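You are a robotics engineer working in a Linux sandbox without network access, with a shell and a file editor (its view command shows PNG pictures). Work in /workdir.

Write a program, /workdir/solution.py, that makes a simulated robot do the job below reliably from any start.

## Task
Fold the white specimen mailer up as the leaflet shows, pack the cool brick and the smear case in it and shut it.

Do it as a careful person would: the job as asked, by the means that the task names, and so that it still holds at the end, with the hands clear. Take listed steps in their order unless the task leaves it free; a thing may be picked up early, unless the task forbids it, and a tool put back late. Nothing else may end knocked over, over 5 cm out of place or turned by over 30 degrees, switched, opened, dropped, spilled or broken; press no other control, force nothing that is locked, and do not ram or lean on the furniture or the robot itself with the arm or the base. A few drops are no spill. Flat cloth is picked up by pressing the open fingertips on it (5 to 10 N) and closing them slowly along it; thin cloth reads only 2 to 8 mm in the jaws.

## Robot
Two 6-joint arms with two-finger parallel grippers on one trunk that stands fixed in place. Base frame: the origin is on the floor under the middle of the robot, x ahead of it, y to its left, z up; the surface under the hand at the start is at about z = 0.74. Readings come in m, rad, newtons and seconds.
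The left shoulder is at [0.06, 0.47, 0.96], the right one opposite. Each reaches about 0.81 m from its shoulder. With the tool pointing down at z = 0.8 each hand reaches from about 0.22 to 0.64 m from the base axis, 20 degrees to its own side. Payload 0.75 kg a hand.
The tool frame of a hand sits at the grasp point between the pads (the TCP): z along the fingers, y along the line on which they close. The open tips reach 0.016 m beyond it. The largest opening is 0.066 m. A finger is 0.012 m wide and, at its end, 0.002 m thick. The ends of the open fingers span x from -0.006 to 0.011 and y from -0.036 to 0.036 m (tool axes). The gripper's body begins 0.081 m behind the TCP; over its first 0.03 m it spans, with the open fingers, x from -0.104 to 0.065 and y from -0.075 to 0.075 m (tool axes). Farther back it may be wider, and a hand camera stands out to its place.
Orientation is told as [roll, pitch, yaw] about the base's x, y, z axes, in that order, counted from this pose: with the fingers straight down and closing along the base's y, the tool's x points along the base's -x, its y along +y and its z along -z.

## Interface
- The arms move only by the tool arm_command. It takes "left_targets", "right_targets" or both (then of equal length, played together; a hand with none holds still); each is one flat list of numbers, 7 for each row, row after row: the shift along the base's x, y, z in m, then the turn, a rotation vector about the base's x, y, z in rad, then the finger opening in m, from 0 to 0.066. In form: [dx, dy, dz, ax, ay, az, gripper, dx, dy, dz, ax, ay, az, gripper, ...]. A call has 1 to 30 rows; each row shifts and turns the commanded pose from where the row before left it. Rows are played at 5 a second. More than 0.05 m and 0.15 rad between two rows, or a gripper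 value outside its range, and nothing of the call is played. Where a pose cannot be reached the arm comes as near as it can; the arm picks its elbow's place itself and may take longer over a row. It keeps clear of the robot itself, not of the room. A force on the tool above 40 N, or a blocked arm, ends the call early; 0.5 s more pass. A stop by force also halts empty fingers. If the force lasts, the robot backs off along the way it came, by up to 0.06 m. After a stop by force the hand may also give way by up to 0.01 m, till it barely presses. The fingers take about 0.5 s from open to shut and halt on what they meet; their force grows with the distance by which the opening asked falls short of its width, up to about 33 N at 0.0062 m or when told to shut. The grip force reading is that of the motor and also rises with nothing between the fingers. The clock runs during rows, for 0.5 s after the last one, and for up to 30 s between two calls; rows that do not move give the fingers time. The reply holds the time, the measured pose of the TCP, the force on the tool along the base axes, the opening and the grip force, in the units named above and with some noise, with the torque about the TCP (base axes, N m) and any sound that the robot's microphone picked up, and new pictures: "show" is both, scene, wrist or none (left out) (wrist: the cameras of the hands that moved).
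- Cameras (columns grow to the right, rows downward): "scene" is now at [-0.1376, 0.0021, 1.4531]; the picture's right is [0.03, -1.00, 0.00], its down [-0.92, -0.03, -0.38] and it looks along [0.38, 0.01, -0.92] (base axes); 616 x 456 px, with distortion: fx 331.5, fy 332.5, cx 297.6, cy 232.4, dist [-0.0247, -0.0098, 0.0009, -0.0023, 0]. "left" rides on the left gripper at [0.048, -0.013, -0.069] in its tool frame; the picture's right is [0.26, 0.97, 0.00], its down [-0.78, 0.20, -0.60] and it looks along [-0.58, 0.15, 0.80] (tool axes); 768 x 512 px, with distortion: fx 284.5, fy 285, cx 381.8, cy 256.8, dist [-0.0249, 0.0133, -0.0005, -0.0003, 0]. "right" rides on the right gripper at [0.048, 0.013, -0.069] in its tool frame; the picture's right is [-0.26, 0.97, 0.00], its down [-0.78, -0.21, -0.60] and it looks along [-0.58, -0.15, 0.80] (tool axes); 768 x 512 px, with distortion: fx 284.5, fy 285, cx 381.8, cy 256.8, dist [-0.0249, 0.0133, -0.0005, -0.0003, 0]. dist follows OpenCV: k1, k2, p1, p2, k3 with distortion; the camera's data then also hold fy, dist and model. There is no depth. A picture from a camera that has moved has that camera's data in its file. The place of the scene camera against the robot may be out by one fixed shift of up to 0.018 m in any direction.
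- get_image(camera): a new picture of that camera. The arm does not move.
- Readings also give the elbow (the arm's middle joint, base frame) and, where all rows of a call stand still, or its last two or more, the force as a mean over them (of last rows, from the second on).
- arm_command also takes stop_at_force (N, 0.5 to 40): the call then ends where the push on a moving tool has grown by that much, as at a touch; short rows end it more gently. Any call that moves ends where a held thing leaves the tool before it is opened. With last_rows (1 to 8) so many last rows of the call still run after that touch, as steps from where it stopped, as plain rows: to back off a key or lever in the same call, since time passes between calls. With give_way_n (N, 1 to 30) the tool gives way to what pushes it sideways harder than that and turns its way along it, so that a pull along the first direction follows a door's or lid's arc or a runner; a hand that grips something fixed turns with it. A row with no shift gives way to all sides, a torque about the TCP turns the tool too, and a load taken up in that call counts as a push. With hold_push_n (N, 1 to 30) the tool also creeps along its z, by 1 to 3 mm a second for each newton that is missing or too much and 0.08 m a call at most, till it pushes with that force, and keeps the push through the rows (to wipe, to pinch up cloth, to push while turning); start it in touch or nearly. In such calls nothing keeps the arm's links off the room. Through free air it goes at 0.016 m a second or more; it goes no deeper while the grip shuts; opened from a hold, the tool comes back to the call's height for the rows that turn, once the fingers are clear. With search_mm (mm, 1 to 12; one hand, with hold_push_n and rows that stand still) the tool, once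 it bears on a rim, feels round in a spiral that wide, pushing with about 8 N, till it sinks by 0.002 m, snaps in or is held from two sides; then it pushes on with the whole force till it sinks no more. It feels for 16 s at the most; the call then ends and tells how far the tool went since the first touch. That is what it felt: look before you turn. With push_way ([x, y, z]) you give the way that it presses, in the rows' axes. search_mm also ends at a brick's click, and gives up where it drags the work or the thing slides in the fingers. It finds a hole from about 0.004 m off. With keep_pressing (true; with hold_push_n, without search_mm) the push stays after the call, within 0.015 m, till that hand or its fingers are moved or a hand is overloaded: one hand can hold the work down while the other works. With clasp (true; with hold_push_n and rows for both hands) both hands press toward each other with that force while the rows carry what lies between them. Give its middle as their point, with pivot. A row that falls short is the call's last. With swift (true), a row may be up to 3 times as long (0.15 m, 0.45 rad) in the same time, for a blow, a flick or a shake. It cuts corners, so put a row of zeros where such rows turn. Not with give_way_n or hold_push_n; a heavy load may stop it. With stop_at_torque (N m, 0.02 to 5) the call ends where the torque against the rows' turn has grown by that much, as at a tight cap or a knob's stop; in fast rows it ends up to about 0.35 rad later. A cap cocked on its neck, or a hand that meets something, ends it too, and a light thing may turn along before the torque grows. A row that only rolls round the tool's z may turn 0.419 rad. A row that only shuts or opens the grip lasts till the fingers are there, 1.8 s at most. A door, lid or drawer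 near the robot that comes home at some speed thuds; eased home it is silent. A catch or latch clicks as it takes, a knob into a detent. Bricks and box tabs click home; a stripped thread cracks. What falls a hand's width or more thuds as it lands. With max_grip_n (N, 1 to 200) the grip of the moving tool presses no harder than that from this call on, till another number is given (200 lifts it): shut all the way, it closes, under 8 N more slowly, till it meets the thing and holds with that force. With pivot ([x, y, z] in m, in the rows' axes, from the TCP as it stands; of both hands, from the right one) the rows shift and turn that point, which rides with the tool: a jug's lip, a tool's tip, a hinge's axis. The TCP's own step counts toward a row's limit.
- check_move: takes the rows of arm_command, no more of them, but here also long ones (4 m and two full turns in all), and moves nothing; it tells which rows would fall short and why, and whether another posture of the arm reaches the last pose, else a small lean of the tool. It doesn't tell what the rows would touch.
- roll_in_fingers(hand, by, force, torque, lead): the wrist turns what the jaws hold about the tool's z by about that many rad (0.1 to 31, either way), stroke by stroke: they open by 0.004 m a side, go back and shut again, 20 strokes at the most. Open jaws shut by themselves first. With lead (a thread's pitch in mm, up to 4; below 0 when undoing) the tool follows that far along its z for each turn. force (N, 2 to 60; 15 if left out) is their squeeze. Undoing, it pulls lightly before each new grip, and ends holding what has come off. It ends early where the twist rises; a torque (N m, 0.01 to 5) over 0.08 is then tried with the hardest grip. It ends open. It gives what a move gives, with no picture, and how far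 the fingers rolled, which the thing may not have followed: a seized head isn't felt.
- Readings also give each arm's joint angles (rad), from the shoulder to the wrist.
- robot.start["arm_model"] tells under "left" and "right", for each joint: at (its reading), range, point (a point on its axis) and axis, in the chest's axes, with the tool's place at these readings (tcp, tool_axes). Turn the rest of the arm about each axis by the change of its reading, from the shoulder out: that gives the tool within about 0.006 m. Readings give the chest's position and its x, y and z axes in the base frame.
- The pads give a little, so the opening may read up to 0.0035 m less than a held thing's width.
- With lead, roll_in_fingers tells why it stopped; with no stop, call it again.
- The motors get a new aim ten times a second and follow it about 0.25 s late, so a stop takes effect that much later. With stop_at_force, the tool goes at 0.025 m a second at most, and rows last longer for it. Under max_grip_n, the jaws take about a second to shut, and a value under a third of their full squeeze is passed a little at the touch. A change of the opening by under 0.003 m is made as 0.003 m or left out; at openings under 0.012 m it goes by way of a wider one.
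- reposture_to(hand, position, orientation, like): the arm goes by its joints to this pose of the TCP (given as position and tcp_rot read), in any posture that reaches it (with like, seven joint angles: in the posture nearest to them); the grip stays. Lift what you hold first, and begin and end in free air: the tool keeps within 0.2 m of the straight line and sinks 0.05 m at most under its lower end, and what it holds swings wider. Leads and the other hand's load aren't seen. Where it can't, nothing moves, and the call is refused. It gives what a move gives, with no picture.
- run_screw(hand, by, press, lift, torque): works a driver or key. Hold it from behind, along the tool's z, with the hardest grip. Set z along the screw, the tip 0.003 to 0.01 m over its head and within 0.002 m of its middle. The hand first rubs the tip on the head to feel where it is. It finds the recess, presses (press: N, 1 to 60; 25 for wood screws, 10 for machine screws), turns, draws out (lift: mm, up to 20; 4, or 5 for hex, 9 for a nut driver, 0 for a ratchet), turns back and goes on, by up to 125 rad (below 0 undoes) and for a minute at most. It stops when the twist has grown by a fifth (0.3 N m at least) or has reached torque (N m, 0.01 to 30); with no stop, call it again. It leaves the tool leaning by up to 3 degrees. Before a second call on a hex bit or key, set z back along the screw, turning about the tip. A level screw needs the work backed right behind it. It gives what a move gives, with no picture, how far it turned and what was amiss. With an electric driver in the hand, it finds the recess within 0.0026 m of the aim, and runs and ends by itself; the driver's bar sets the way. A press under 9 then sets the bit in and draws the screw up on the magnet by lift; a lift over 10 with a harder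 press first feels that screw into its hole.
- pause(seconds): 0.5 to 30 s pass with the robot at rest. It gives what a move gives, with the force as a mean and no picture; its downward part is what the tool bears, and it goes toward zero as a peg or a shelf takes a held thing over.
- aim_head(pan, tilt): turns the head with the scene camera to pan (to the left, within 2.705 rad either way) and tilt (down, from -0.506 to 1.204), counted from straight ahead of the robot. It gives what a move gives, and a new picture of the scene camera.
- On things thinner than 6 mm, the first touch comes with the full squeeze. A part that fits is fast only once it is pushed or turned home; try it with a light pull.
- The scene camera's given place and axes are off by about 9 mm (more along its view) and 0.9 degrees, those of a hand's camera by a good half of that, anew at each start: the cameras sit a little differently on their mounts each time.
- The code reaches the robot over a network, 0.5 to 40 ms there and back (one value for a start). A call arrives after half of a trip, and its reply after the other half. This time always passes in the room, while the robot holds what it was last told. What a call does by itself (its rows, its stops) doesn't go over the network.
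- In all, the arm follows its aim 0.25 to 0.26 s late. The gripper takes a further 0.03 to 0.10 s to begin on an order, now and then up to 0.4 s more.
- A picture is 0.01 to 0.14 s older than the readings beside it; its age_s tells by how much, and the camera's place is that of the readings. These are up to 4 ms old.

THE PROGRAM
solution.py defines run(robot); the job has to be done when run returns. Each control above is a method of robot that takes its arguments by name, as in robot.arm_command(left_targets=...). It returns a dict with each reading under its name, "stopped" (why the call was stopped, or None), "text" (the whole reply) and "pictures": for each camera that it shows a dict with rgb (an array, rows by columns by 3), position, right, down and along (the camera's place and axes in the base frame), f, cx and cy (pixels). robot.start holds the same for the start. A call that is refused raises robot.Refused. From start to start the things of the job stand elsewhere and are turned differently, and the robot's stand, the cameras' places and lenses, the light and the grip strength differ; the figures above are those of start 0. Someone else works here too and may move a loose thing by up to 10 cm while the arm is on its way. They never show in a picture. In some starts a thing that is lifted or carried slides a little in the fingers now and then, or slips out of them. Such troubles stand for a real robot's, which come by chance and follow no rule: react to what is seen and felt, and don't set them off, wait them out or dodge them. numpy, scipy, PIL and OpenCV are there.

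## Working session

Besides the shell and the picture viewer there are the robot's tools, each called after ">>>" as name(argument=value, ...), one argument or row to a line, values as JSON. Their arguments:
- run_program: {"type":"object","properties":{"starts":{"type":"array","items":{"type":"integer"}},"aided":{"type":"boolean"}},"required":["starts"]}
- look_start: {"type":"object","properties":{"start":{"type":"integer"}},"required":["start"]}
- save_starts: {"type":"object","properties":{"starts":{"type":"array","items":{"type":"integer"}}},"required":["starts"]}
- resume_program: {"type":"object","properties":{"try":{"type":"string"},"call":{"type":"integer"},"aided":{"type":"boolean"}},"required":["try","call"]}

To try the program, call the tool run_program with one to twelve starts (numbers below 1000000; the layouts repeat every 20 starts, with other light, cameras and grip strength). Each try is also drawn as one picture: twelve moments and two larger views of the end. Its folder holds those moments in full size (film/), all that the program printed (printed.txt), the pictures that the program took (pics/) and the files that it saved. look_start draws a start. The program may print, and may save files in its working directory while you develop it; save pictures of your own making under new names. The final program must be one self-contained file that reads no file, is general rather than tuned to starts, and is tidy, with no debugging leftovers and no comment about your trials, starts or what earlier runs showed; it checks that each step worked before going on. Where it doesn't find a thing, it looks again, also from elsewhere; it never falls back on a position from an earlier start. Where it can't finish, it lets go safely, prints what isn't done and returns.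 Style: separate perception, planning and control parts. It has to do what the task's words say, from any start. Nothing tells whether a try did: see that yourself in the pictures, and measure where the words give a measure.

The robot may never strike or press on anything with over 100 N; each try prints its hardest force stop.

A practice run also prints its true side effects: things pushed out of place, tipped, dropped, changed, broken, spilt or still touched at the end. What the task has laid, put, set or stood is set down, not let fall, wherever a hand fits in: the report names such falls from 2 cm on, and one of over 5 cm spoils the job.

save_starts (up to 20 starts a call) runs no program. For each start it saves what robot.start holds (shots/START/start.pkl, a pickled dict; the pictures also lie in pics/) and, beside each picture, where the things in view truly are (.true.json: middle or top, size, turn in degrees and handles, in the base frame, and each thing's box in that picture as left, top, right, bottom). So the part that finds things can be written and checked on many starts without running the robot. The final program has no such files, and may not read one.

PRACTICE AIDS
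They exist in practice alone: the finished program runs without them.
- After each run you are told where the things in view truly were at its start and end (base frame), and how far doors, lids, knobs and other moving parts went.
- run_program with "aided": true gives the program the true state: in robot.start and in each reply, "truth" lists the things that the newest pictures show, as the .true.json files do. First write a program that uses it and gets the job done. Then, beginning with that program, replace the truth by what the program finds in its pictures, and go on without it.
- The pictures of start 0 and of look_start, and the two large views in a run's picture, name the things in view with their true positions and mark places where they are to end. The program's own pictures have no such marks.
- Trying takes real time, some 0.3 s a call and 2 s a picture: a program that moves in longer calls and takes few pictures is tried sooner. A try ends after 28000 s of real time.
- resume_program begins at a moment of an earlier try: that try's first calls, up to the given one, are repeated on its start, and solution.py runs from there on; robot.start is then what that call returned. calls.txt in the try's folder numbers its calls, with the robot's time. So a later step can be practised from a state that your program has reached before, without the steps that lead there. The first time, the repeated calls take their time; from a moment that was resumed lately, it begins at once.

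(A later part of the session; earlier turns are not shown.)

>>> resume_program(
  try="runs/006_start12",
  call=49,
  aided=true,
)

```text
start 12: the program ran to its end; ended at 119 s after 29 calls; force stops 0; side effects: post box is still touched; post box back is still touched; picture: runs/026_start12/film.png
truly, at the start (base frame, m): white specimen mailer middle [0.336, 0.004, 0.741], turned -88.0 degrees; cool brick middle [0.305, 0.377, 0.748], turned -115.0 degrees; white specimen mailer inside top [0.34, 0.004, 0.743], turned -88.0 degrees; smear case middle [0.434, -0.285, 0.748], turned 118.0 degrees; white specimen mailer left inner wall middle [0.328, 0.195, 0.741], turned to 0.0 degrees (shut 90.0, open 0.0); white specimen mailer left wall top middle [0.329, 0.164, 0.741], turned to 0.0 degrees (shut 90.0, open 0.0); white specimen mailer left outer wall middle [0.331, 0.131, 0.741], turned to -0.0 degrees (shut 90.0, open 0.0); white specimen mailer left back ear middle [0.415, 0.127, 0.741], turned to 0.0 degrees (shut 90.0, open 0.0); white specimen mailer left front ear middle [0.247, 0.12, 0.741], turned to -0.0 degrees (shut 90.0, open 0.0); white specimen mailer left lid wing middle [0.502, 0.119, 0.741], turned to 0.0 degrees (shut 90.0, open 0.0); white specimen mailer right front ear middle [0.257, -0.119, 0.741], turned to -0.0 degrees (shut 90.0, open 0.0); white specimen mailer back wall middle [0.421, 0.007, 0.741], turned to -0.0 degrees (shut 90.0, open 0.0); white specimen mailer right outer wall middle [0.341, -0.123, 0.741], turned to -0.0 degrees (shut 90.0, open 0.0); white specimen mailer front wall middle [0.251, 0.0, 0.741], turned to 0.0 degrees (shut 90.0, open 0.0); white specimen mailer right wall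 top middle [0.342, -0.156, 0.741], turned to 0.0 degrees (shut 90.0, open 0.0); white specimen mailer right inner wall middle [0.344, -0.188, 0.741], turned to 0.0 degrees (shut 90.0, open 0.0)
truly, at the end (base frame, m): white specimen mailer middle [0.295, 0.01, 0.741], turned -88.0 degrees; cool brick middle [0.305, 0.377, 0.748], turned -115.0 degrees; white specimen mailer inside top [0.299, 0.01, 0.743], turned -88.0 degrees; smear case middle [0.434, -0.285, 0.748], turned 118.0 degrees; white specimen mailer back wall middle [0.381, 0.013, 0.741], turned to -0.0 degrees (shut 90.0, open 0.0); white specimen mailer front wall middle [0.21, 0.008, 0.742], turned to 0.0 degrees (shut 90.0, open 0.0); white specimen mailer left outer wall middle [0.291, 0.138, 0.742], turned to 0.0 degrees (shut 90.0, open 0.0); white specimen mailer left back ear middle [0.376, 0.132, 0.742], turned to 0.0 degrees (shut 90.0, open 0.0); white specimen mailer lid middle [0.464, 0.015, 0.742], turned to 0.1 degrees (shut 90.0, open 0.0); white specimen mailer left wall top middle [0.291, 0.17, 0.742], turned to 0.0 degrees (shut 90.0, open 0.0); white specimen mailer right outer wall middle [0.299, -0.117, 0.742], turned to 0.0 degrees (shut 90.0, open 0.0); white specimen mailer right back ear middle [0.382, -0.107, 0.742], turned to 0.0 degrees (shut 90.0, open 0.0); white specimen mailer left front ear middle [0.208, 0.128, 0.742], turned to 0.0 degrees (shut 90.0, open 0.0); white specimen mailer left lid wing middle [0.462, 0.123, 0.742], turned to 0.1 degrees (shut 90.0, open 0.0); white specimen mailer right front ear middle [0.214, -0.112, 0.742], turned to 0.0 degrees (shut 90.0, open 0.0); white specimen mailer left inner wall middle [0.29, 0.202, 0.742], turned to 0.0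 degrees (shut 90.0, open 0.0)
truly, parts that move: white specimen mailer left inner wall turns from 90 (shut) to 0 (open) degrees: 0 at the start, 0 to 0 on the way, 0 at the end; white specimen mailer left wall top turns from 90 (shut) to 0 (open) degrees: 0 at the start, 0 to 0 on the way, 0 at the end; white specimen mailer left outer wall turns from 90 (shut) to 0 (open) degrees: -0 at the start, -0 to -0 on the way, 0 at the end; white specimen mailer left back ear turns from 90 (shut) to 0 (open) degrees: 0 at the start, 0 to 0 on the way, 0 at the end; white specimen mailer left front ear turns from 90 (shut) to 0 (open) degrees: -0 at the start, -0 to -0 on the way, 0 at the end; white specimen mailer left lid wing turns from 90 (shut) to 0 (open) degrees: 0 at the start, 0 to 0.1 on the way, 0.1 at the end; white specimen mailer right front ear turns from 90 (shut) to 0 (open) degrees: -0 at the start, -0 to -0 on the way, 0 at the end; white specimen mailer back wall turns from 90 (shut) to 0 (open) degrees: -0 at the start, -0 to -0 on the way, -0 at the end
#55 press [21.6  15.63  6.57] [ 2.3 -2.7  8.3]  n12 [336, 3, 741] -88.0 
#56 dragged [-9.23  7.77  6.66] [ 3.4 -2.2 -0.1]  n12 [316, -5, 741] -87.0 
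[308.71  -4.48 740.4 ] 0.476015892177368
#57 hold [17.44 18.15  6.54] [ 3.4 -4.6  4.1]  n12 [314, -3, 741] -87.0 
[[-0.35 -0.94 -0.04]
 [-0.9   0.32  0.29]
 [-0.26  0.14 -0.96]] [ 0.56  1.02  0.95  0.31  1.07 -0.8 ]
#62 down [ 219.11 -112.18    2.23] [ 3.7  2.3 -3.1]  n12 [313, -2, 741] -87.0 
#63 in [ 215.97 -112.44    2.13] [11.1  2.2 -2.3]  n12 [311, -1, 741] -87.0 
#64 in [ 212.45 -110.06    2.56] [ 5.9 -4.6 -1.6]  n12 [308, 2, 741] -87.0 
#65 3 [185.97 -78.58  11.82] [ 7.1  4.3 -3.1]  n12 [295, 10, 741] -88.0 
#66 6 [187.07 -82.19  22.27] [ 6.1  4.4 -1.4]  n12 [295, 10, 741] -88.0 
#67 10 [184.28 -82.77  35.98] [ 5.5  5.1 -2.3]  n12 [295, 10, 741] -88.0 
#68 15 [178.71 -85.09  53.71] [ 4.6  3.6 -2.3]  n12 [295, 10, 741] -88.0 
#69 20 [171.   -87.58  71.39] [ 4.3  3.6 -1.9]  n12 [295, 10, 741] -88.0 
#72 30 [157.56 -89.83  93.24] [ 4.6  3.6 -2. ]  n12 [295, 10, 741] -88.0 
#73 40 [141.43 -91.82 111.76] [ 2.9  3.5 -1.5]  n12 [295, 10, 741] -88.0 
#74 50 [122.66 -95.28 128.76] [ 3.4  3.6 -0.9]  n12 [295, 10, 741] -88.0 
#75 60 [ 99.95 -96.47 140.61] [ 3.2  2.2 -1.9]  n12 [295, 10, 741] -88.0 
#78 off [ 120.44 -115.56  170.12] [ 0.8  0.7 -2.1]  n12 [295, 10, 741] -88.0
```

```bash
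cd /workdir; ls; ls runs | tail -5; wc -l src/* dev/*; cat src/a_geometry.py
```

```text
dev
pics
runs
shots
solution.py
src
start0
022_start12
023_start12
024_start12
025_start12
026_start12
    235 src/a_geometry.py
    232 src/b_perception.py
    188 src/c_control.py
     32 src/d_plan.py
     27 src/e_job.py
      0 dev/__pycache__
     20 dev/base0.py
     14 dev/cam0.py
     67 dev/fit0.py
     16 dev/kin0.py
     33 dev/kin1.py
     91 dev/lib.py
     12 dev/sheet.py
    967 total
"""Folds the specimen mailer, packs the cool brick and the smear case, and shuts the lid."""
import cv2
import numpy as np
from scipy.optimize import least_squares
from scipy.spatial.transform import Rotation

# ======================================================================================
# Geometry: frames, the arms, the hands and the mailer
# ======================================================================================

MM = 0.001
HANDS = ("left", "right")
SIDE = {"left": 1, "right": -1}
OTHER = {"left": "right", "right": "left"}
TABLE_Z = 0.74
OPEN = 0.066
TIP = np.array([4 * MM, 0, 16.5 * MM])


class Unfinished(Exception):
    """A step of the job could not be done."""


def rot_x(a):
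    c, s = np.cos(a), np.sin(a)
    return np.array([[1.0, 0, 0], [0, c, -s], [0, s, c]])


def rot_y(a):
    c, s = np.cos(a), np.sin(a)
    return np.array([[c, 0, s], [0, 1.0, 0], [-s, 0, c]])


def rot_z(a):
    c, s = np.cos(a), np.sin(a)
    return np.array([[c, -s, 0], [s, c, 0], [0, 0, 1.0]])


def rot_vec(v):
    return cv2.Rodrigues(np.asarray(v, float))[0]


def vec_rot(matrix):
    return Rotation.from_matrix(matrix).as_rotvec()


def unit(v):
    v = np.asarray(v, float)
    return v / np.linalg.norm(v)


def wrap(angle):
    return (angle + np.pi) % (2 * np.pi) - np.pi


class Pose:
    """A rigid placement: rotation matrix R and position p."""

    def __init__(self, p=(0, 0, 0), R=None):
        self.p = np.array(p, float)
        self.R = np.eye(3) if R is None else np.array(R, float)

    def __matmul__(self, other):
        if isinstance(other, Pose):
            return Pose(self.p + self.R @ other.p, self.R @ other.R)
        return np.asarray(other, float) @ self.R.T + self.p

    def inverse(self):
        return Pose(-self.R.T @ self.p, self.R.T)

    def shifted(self, by):
        return Pose(self.p + by, self.R)

    def toward(self, other, share):
        turn = vec_rot(other.R @ self.R.T)
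        return Pose(self.p + share * (other.p - self.p), rot_vec(share * turn) @ self.R)

    def gap(self, other):
        """Distance and angle to another pose."""
        return np.linalg.norm(other.p - self.p), np.linalg.norm(vec_rot(other.R @ self.R.T))


def nudge(six):
    """The small pose change given by a rotation vector and a shift."""
    return Pose(six[3:6], rot_vec(six[:3]))


def table_pose(x, y, yaw, z=TABLE_Z):
    return Pose((x, y, z), rot_z(yaw))


def yaw_of(pose):
    return np.arctan2(pose.R[1, 0], pose.R[0, 0])


# ---- the arms ----

FINGERS_DOWN = np.diag([-1.0, 1.0, -1.0])
UPPER_ARM, FOREARM, WRIST_TO_TCP = np.array([0.05955, 0, 0.3]), 0.3, 0.2
JOINT_RANGE = np.array([[-3.054, 3.054], [-1.815, 1.221], [0.035, 3.106],
                        [-3.054, 3.054], [-1.832, 2.199], [-3.054, 3.054]])


def shoulder(hand):
    return np.array([0.06, 0.47 * SIDE[hand], 0.96])


def arm_chain(hand, q):
    """Tool pose, and a point on each joint's axis with that axis, at joint angles q."""
    s = -SIDE[hand]
    waist = rot_z(s * q[0])
    upper = waist @ rot_y(q[1])
    fore = upper @ rot_y(q[2])
    rolled = fore @ rot_z(s * q[3])
    tool = rolled @ rot_y(q[4]) @ rot_z(s * q[5])
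    root = shoulder(hand)
    elbow = root + upper @ UPPER_ARM
    wrist = elbow + FOREARM * fore[:, 2]
    points = np.array([root, root, elbow, wrist, wrist, wrist])
    axes = np.array([(0, 0, s), waist[:, 1], waist[:, 1], s * fore[:, 2], rolled[:, 1], s * tool[:, 2]])
    return Pose(wrist + WRIST_TO_TCP * tool[:, 2], tool), points, axes


def forward(hand, q):
    return arm_chain(hand, q)[0]


def inverse(hand, pose, like=None):
    """Elbow-up joint angles for a tool pose, with the wrist posture nearest to `like`; None if too far."""
    s = -SIDE[hand]
    wrist = pose.p - WRIST_TO_TCP * pose.R[:, 2] - shoulder(hand)
    upper, bend = np.linalg.norm(UPPER_ARM), np.arctan2(UPPER_ARM[0], UPPER_ARM[2])
    cosine = (wrist @ wrist - upper ** 2 - FOREARM ** 2) / (2 * upper * FOREARM)
    if abs(cosine) > 1:
        return None
    heading, elbow = np.arctan2(wrist[1], wrist[0]), np.arccos(cosine)
    lift = (np.arctan2(np.hypot(wrist[0], wrist[1]), wrist[2]) - bend
            - np.arctan2(FOREARM * np.sin(elbow), upper + FOREARM * cosine))
    rest = (rot_z(heading) @ rot_y(lift + elbow + bend)).T @ pose.R
    roll, pitch = np.arctan2(rest[1, 2], rest[0, 2]), np.arccos(np.clip(rest[2, 2], -1, 1))
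    spin = np.arctan2(rest[2, 1], -rest[2, 0])
    plain = np.array([s * heading, lift, elbow + bend, s * roll, pitch, s * spin])
    if like is None:
        return plain
    flipped = np.r_[plain[:3], wrap(plain[3] + np.pi), -pitch, wrap(plain[5] + np.pi)]
    return min(plain, flipped, key=lambda q: np.abs(q - like).sum())


def joint_margin(q):
    return min((q - JOINT_RANGE[:, 0]).min(), (JOINT_RANGE[:, 1] - q).min())


def weight_torques(hand, q):
    """Rough torque of the arm's own weight about each joint."""
    tool, points, axes = arm_chain(hand, q)
    lumps = ((0.8, (points[1] + points[2]) / 2, 1), (0.9, (points[2] + points[4]) / 2, 2),
             (0.9, (points[4] + tool.p) / 2, 5))
    torques = np.zeros(6)
    for mass, centre, last in lumps:
        arm = centre - points[:last + 1]
        torques[:last + 1] += 9.8 * mass * (arm[:, 0] * axes[:last + 1, 1] - arm[:, 1] * axes[:last + 1, 0])
    return torques


def jacobian(hand, q, point=(0, 0, 0)):
    """Speed of a point of the tool (three rows) and turn of the tool (three rows) for each joint."""
    tool, points, axes = arm_chain(hand, q)
    return np.vstack([np.cross(axes, tool @ point - points).T, axes.T])


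# ---- the mailer: u runs from the front wall to the lid, v to the left, w up ----

CARD = 2.8 * MM
BASE_U, BASE_V = 56.5 * MM, 98.2 * MM
EAR_V, TOP_V, INNER_V, INNER_END = 94.8 * MM, 156.4 * MM, 163.1 * MM, 220.4 * MM
LID_U, TUCK_U, TUCK_END, WING_V = 114.4 * MM, 224.4 * MM, 276.9 * MM, 87.2 * MM


class Panel:
    """One flat piece of the blank: its outline (mm), and the crease that joins it to its parent."""

    def __init__(self, parent, pivot, axis, outline):
        self.parent = parent
        self.pivot = np.array([pivot[0], pivot[1], CARD / 2])
        self.axis = np.array([axis[0], axis[1], 0.0])
        points = np.array(outline, float) * MM
        ahead = np.roll(points, -1, 0)
        anticlockwise = (points[:, 0] * ahead[:, 1] - points[:, 1] * ahead[:, 0]).sum() > 0
        self.outline = points if anticlockwise else points[::-1]


def blank_panels():
    def both_sides(half):
        return half + [(u, -v) for u, v in half[::-1]]

    def both_ends(half):
        return half + [(-u, v) for u, v in half[::-1]]

    ear = [(59.5, 94.8), (59.5, 144.3), (63.5, 148.2), (96.7, 148.2), (110.8, 123.1), (112.6, 94.8)]
    wing = [(117.2, 87.2), (118.8, 96), (122.6, 104), (129, 112), (137.8, 120), (149.6, 128.4),
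            (163.7, 136.6), (200.9, 136.6), (218.4, 87.2)]
    panels = {
        "base": Panel(None, (0, 0), (1, 0), both_sides([(-56.5, 98.2), (56.5, 98.2)])),
        "front": Panel("base", (-BASE_U, 0), (0, 1), both_sides(
            [(-104.2, 3), (-107.5, 8.3), (-114.7, 11), (-114.7, 96.3), (-56.5, 96.3)])),
        "back": Panel("base", (BASE_U, 0), (0, -1), both_sides([(56.5, 96.3), (114.4, 96.3)])),
        "lid": Panel("back", (LID_U, 0), (0, -1), both_sides([(114.4, 88.3), (224.4, 88.3)])),
        "tuck": Panel("lid", (TUCK_U, 0), (0, -1), both_sides(
            [(224.4, 82.7), (255, 82.7), (263.5, 81), (270.5, 76.3), (275.2, 69.3), (276.9, 61)])),
    }
    for side, s in SIDE.items():
        def add(name, parent, v, outline):
            panels[f"{side} {name}"] = Panel(parent, (0, s * v), (s, 0), [(a, s * b) for a, b in outline])

        add("front ear", "front", EAR_V, [(-u, v) for u, v in ear])
        add("back ear", "back", EAR_V, ear)
        add("wing", "lid", WING_V, wing)
        add("outer", "base", BASE_V, both_ends([(58, 98.2), (58, 156.4)]))
        add("top", f"{side} outer", TOP_V, both_ends([(54, 156.4), (54, 163.1)]))
        add("inner", f"{side} top", INNER_V, both_ends([(54, 163.1), (50.8, 220.4)]))
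    return panels


PANELS = blank_panels()
CREASES = [name for name in PANELS if name != "base"]


def panel_poses(angles):
    """Where each panel is in the mailer's frame, for crease angles in rad (flat where not given)."""
    poses = {"base": Pose()}
    for name in CREASES:
        panel = PANELS[name]
        turn = rot_vec(panel.axis * angles.get(name, 0.0))
        poses[name] = poses[panel.parent] @ Pose(panel.pivot - turn @ panel.pivot, turn)
    return poseswc: dev/__pycache__: Is a directory
```

```bash
cd /workdir; cat src/c_control.py src/d_plan.py src/e_job.py
```

```text
# ======================================================================================
# Control
# ======================================================================================

MOVING_JOINTS = [0, 1, 3, 4, 5, 6]


class Arm:
    """One soft arm: where it is, what it was last told, and how far its joints trail their command."""

    SAG = np.array([0, 2.6, 2.0, 0, 3.0, 0]) * 1e-3            # rad for each N m of weight
    DRAG = np.array([2.5, 3.2, 4.0, 2.6, 3.6, 3.2]) * 1e-3     # rad, against the joint's motion
    STIFFNESS = np.array([80.0, 450, 350, 40, 80, 10])         # N m for each rad
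    DRAG_BY_LOAD = np.array([0, 1.4, 1.05, 0, 0, 0]) * 1e-3

    def __init__(self, hand, reply):
        self.hand = hand
        self.read(reply)
        self.aim = self.reading
        self.grip = OPEN
        self.sense = np.zeros(6)

    def read(self, reply):
        def value(name):
            return np.array(reply[f"{self.hand}_{name}"], float)

        self.reading = Pose(value("position"), Rotation.from_euler("xyz", value("tcp_rot")).as_matrix() @ FINGERS_DOWN)
        coarse = value("joint angles")[MOVING_JOINTS]
        off = forward(self.hand, coarse)
        error = np.r_[(self.reading.p - off.p) / 0.1e-3, vec_rot(self.reading.R @ off.R.T) / 0.5e-3]
        slopes = jacobian(self.hand, coarse) / np.array([0.1e-3] * 3 + [0.5e-3] * 3)[:, None]
        self.joints = coarse + np.linalg.solve(slopes.T @ slopes + np.eye(6) / 1.5e-3 ** 2, slopes.T @ error)
        self.width, self.force = float(value("width")), value("contact_force")

    def lead(self, q, sense):
        """How far the command must be ahead of joint angles q that are moving in that sense."""
        load = weight_torques(self.hand, q)
        return -self.SAG * load + (self.DRAG + self.DRAG_BY_LOAD * np.abs(load)) * sense

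    def commands(self, joint_path, pushes):
        """The aims that make the joints follow the path while the fingertips push with the given forces."""
        aims, turning_point = [], self.joints.copy()
        self.travel = np.zeros(6)
        for q, push in zip(joint_path, pushes):
            moved = q - turning_point
            going = (np.abs(moved) > 1.2e-3) | (moved * self.sense > 0)
            sense = np.where(going, np.sign(moved), self.sense)
            self.travel = np.where(sense == self.sense, self.travel, 0) + np.abs(moved) * going
            turning_point, self.sense = np.where(going, q, turning_point), sense
            strain = jacobian(self.hand, q, TIP)[:3].T @ push / self.STIFFNESS
            aims.append(forward(self.hand, q + self.lead(q, self.sense) + strain))
        return aims

    def learn(self):
        """After a move through free air, corrects the record of the command by where the arm came to rest."""
        told = inverse(self.hand, self.aim, self.joints)
        implied = self.joints + self.lead(self.joints, self.sense)
        if told is None or abs(self.joints[4]) < 0.15:
            self.aim = self.aim.toward(forward(self.hand, implied), 0.5)
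        else:
            missed = implied - told
            trust = np.where((self.travel > 6e-3) | (np.abs(missed) > 0.012), 0.85, 0.4)
            self.aim = forward(self.hand, told + trust * missed)


class Rig:
    """The robot's two arms and its cameras, in true coordinates."""

    def __init__(self, robot):
        self.robot = robot
        self.reply = robot.start
        self.calibration = Calibration()
        self.arms = {hand: Arm(hand, robot.start) for hand in HANDS}
        self.sounds = ""

    def take(self, reply):
        self.reply = reply
        for arm in self.arms.values():
            arm.read(reply)

    def joints(self, hand):
        return self.arms[hand].joints + self.calibration.offsets(hand)

    def tool(self, hand):
        return forward(hand, self.joints(hand))

    def look(self, camera):
        picture = self.robot.get_image(camera=camera)["pictures"][camera]
        arm = self.arms.get(camera)
        view = View(camera, picture, arm.joints, arm.reading) if arm else View(camera, picture)
        view.pose = self.calibration.camera_pose(view)
        return view

    def solve_path(self, hand, poses):
        path, q = [], self.joints(hand)
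        for pose in poses:
            q = inverse(hand, pose, q)
            if q is None or joint_margin(q - self.calibration.offsets(hand)) < 0.02:
                raise Unfinished(f"the {hand} hand cannot reach {np.round(pose.p, 3)}")
            path.append(q)
        return path

    def play(self, joint_paths, grips=None, free=True, pushes=None, **options):
        """Plays paths of true joint angles, one entry a row; `grips` holds an opening or one for each row."""
        count = max(len(path) for path in joint_paths.values())
        rows = {}
        for hand, path in joint_paths.items():
            arm = self.arms[hand]
            path = [q - self.calibration.offsets(hand) for q in path]
            grip = np.atleast_1d((grips or {}).get(hand, arm.grip))
            aims = arm.commands(path, np.broadcast_to((pushes or {}).get(hand, np.zeros(3)), (len(path), 3)))
            rows[hand] = [(aims[min(k, len(aims) - 1)], grip[min(k, len(grip) - 1)]) for k in range(count)]
        rows = self.within_limits(rows)
        for first in range(0, len(next(iter(rows.values()))), 30):
            if not self.send({hand: part[first:first + 30] for hand, part in rows.items()}, options):
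                return False
        if free is not False:
            for hand in (joint_paths if free is True else free):
                self.arms[hand].learn()
        return True

    def within_limits(self, rows):
        """Splits rows that are too long for the robot."""
        split = {hand: [] for hand in rows}
        before = {hand: self.arms[hand].aim for hand in rows}
        for step in zip(*rows.values()):
            step = dict(zip(rows, step))
            parts = max(int(np.max(np.divide(before[hand].gap(aim), (0.048, 0.145)))) + 1
                        for hand, (aim, _) in step.items())
            for hand, (aim, grip) in step.items():
                split[hand] += [(before[hand].toward(aim, (k + 1) / parts), grip) for k in range(parts)]
                before[hand] = aim
        return split

    def send(self, rows, options):
        targets = {}
        for hand, part in rows.items():
            arm, flat = self.arms[hand], []
            for aim, grip in part:
                arm.grip = float(np.clip(grip, 0, OPEN))
                flat += [*(aim.p - arm.aim.p), *vec_rot(aim.R @ arm.aim.R.T), arm.grip]
                arm.aim = aim
            targets[f"{hand}_targets"] = [float(x) for x in flat]
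        self.take(self.robot.arm_command(show="none", **targets, **options))
        text = self.reply["text"]
        for hand in rows:
            if self.reply["stopped"] or f"{hand} hand out of reach" in text:
                self.arms[hand].aim, self.arms[hand].sense = self.arms[hand].reading, np.zeros(6)
        return not self.reply["stopped"] and "out of reach" not in text

    def follow(self, paths, grips=None, step=4 * MM, free=False, **options):
        """Leads the hands in straight lines through their lists of poses, in step with each other."""
        dense = {hand: [] for hand in paths}
        openings = {hand: [] for hand in paths}
        before = {hand: self.tool(hand) for hand in paths}
        for k in range(max(len(path) for path in paths.values())):
            goals = {hand: path[min(k, len(path) - 1)] for hand, path in paths.items()}
            parts = max(int(np.max(np.divide(before[hand].gap(goal), (step, min(0.13, 9 * step))))) + 1
                        for hand, goal in goals.items())
            for hand, goal in goals.items():
                dense[hand] += [before[hand].toward(goal, (j + 1) / parts) for j in range(parts)]
                grip = np.atleast_1d((grips or {}).get(hand, self.arms[hand].grip))
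                openings[hand] += [grip[min(k, len(grip) - 1)]] * parts
            before = goals
        return self.play({hand: self.solve_path(hand, dense[hand]) for hand in paths}, openings, free, **options)

    def travel(self, goals, grips=None):
        """Swings the hands through free air to their goals, joint by joint."""
        ends = {hand: self.solve_path(hand, [goal])[0] for hand, goal in goals.items()}
        starts = {hand: self.joints(hand) for hand in goals}
        count = 3 + int(max(np.max(np.abs(ends[hand] - starts[hand]) / (0.05, 0.06, 0.08, 0.12, 0.1, 0.12))
                            for hand in goals))
        shares = np.sin(np.linspace(0, np.pi / 2, count + 1)[1:]) * 0.4 + np.linspace(0, 1, count + 1)[1:] * 0.6
        return self.play({hand: [starts[hand] + s * (ends[hand] - starts[hand]) for s in shares] for hand in goals},
                         grips)

    def settle(self, goals, tolerance=1.2 * MM, tries=3):
        """Creeps the last millimetres to the goals in free air."""
        for _ in range(tries):
            off = {hand: goal for hand, goal in goals.items() if self.tool(hand).gap(goal)[0] > tolerance}
            if not off:
                break
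            self.follow({hand: [goal] for hand, goal in off.items()}, step=2 * MM, free=True)

    def grip(self, openings, rows=3, **options):
        self.send({hand: [(self.arms[hand].aim, width)] * rows for hand, width in openings.items()}, options)


# ======================================================================================
# Planning
# ======================================================================================

def rpy_pose(position, roll, pitch, yaw):
    return Pose(position, rot_z(yaw) @ rot_y(pitch) @ rot_x(roll) @ FINGERS_DOWN)


def parked(hand):
    return rpy_pose((0.30, 0.40 * SIDE[hand], 1.0), 0, 0, 0)


def hand_pose(point, heading, tilt, spin=0.0, contact=TIP):
    """Tool pose with `contact` (tool frame) at `point`; angles in degrees.

    The fingers lean by `tilt` from straight down so that they point along `heading`.
    At no `spin` they close across that heading, with the camera on the low side.
    """
    R = rot_z(np.radians(heading)) @ rot_y(-np.radians(tilt)) @ rot_z(np.radians(spin)) @ FINGERS_DOWN
    return Pose(np.asarray(point, float) - R @ contact, R)


def survey_poses(hand, blank):
    """Hand poses from which the camera sees the blank, in postures that differ in every joint."""
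    s = SIDE[hand]
    shift = np.clip(s * blank.p[1], -0.02, 0.12)
    spots = [(0.30, 0.10, 0.93, 0, 0, 0.5), (0.33, 0.08, 0.92, -0.6, 0, 0), (0.30, 0.08, 0.84, -0.15, -0.3, -0.3),
             (0.36, 0.24, 0.87, -0.55, 0, -1.57), (0.33, 0.15, 0.96, 0.1, 0.2, -1.57),
             (0.44, 0.17, 0.90, -0.2, 0.3, -2.1), (0.42, 0.11, 0.92, -0.35, 0, -2.8)]
    return [rpy_pose((x, s * (y + shift), z), s * roll, pitch, s * yaw) for x, y, z, roll, pitch, yaw in spots]


# ======================================================================================
# The job
# ======================================================================================

def find_blank(view):
    middle = table_pose(0.35, 0, 0)
    score, du, dv, turn, _ = match_blank(view, middle, 0.3, np.radians(np.arange(-60, 61, 4)))
    return score, middle @ table_pose(du, dv, turn, 0)


def survey(rig):
    rig.travel({hand: parked(hand) for hand in HANDS})
    rig.take(rig.robot.aim_head(pan=0.0, tilt=0.95))
    view = rig.look("scene")
    score, blank = find_blank(view)
    sightings = [Sighting(view, blank)]
    for hand in HANDS:
        for pose in survey_poses(hand, blank):
            rig.travel({hand: pose})
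            rig.grip({hand: OPEN}, rows=2)
            sightings.append(Sighting(rig.look(hand), blank))
        rig.travel({hand: parked(hand)})
    blank, strain = rig.calibration.solve([s for s in sightings if s.good], blank)
    print(score, [s.good for s in sightings], strain)
    return blank
```

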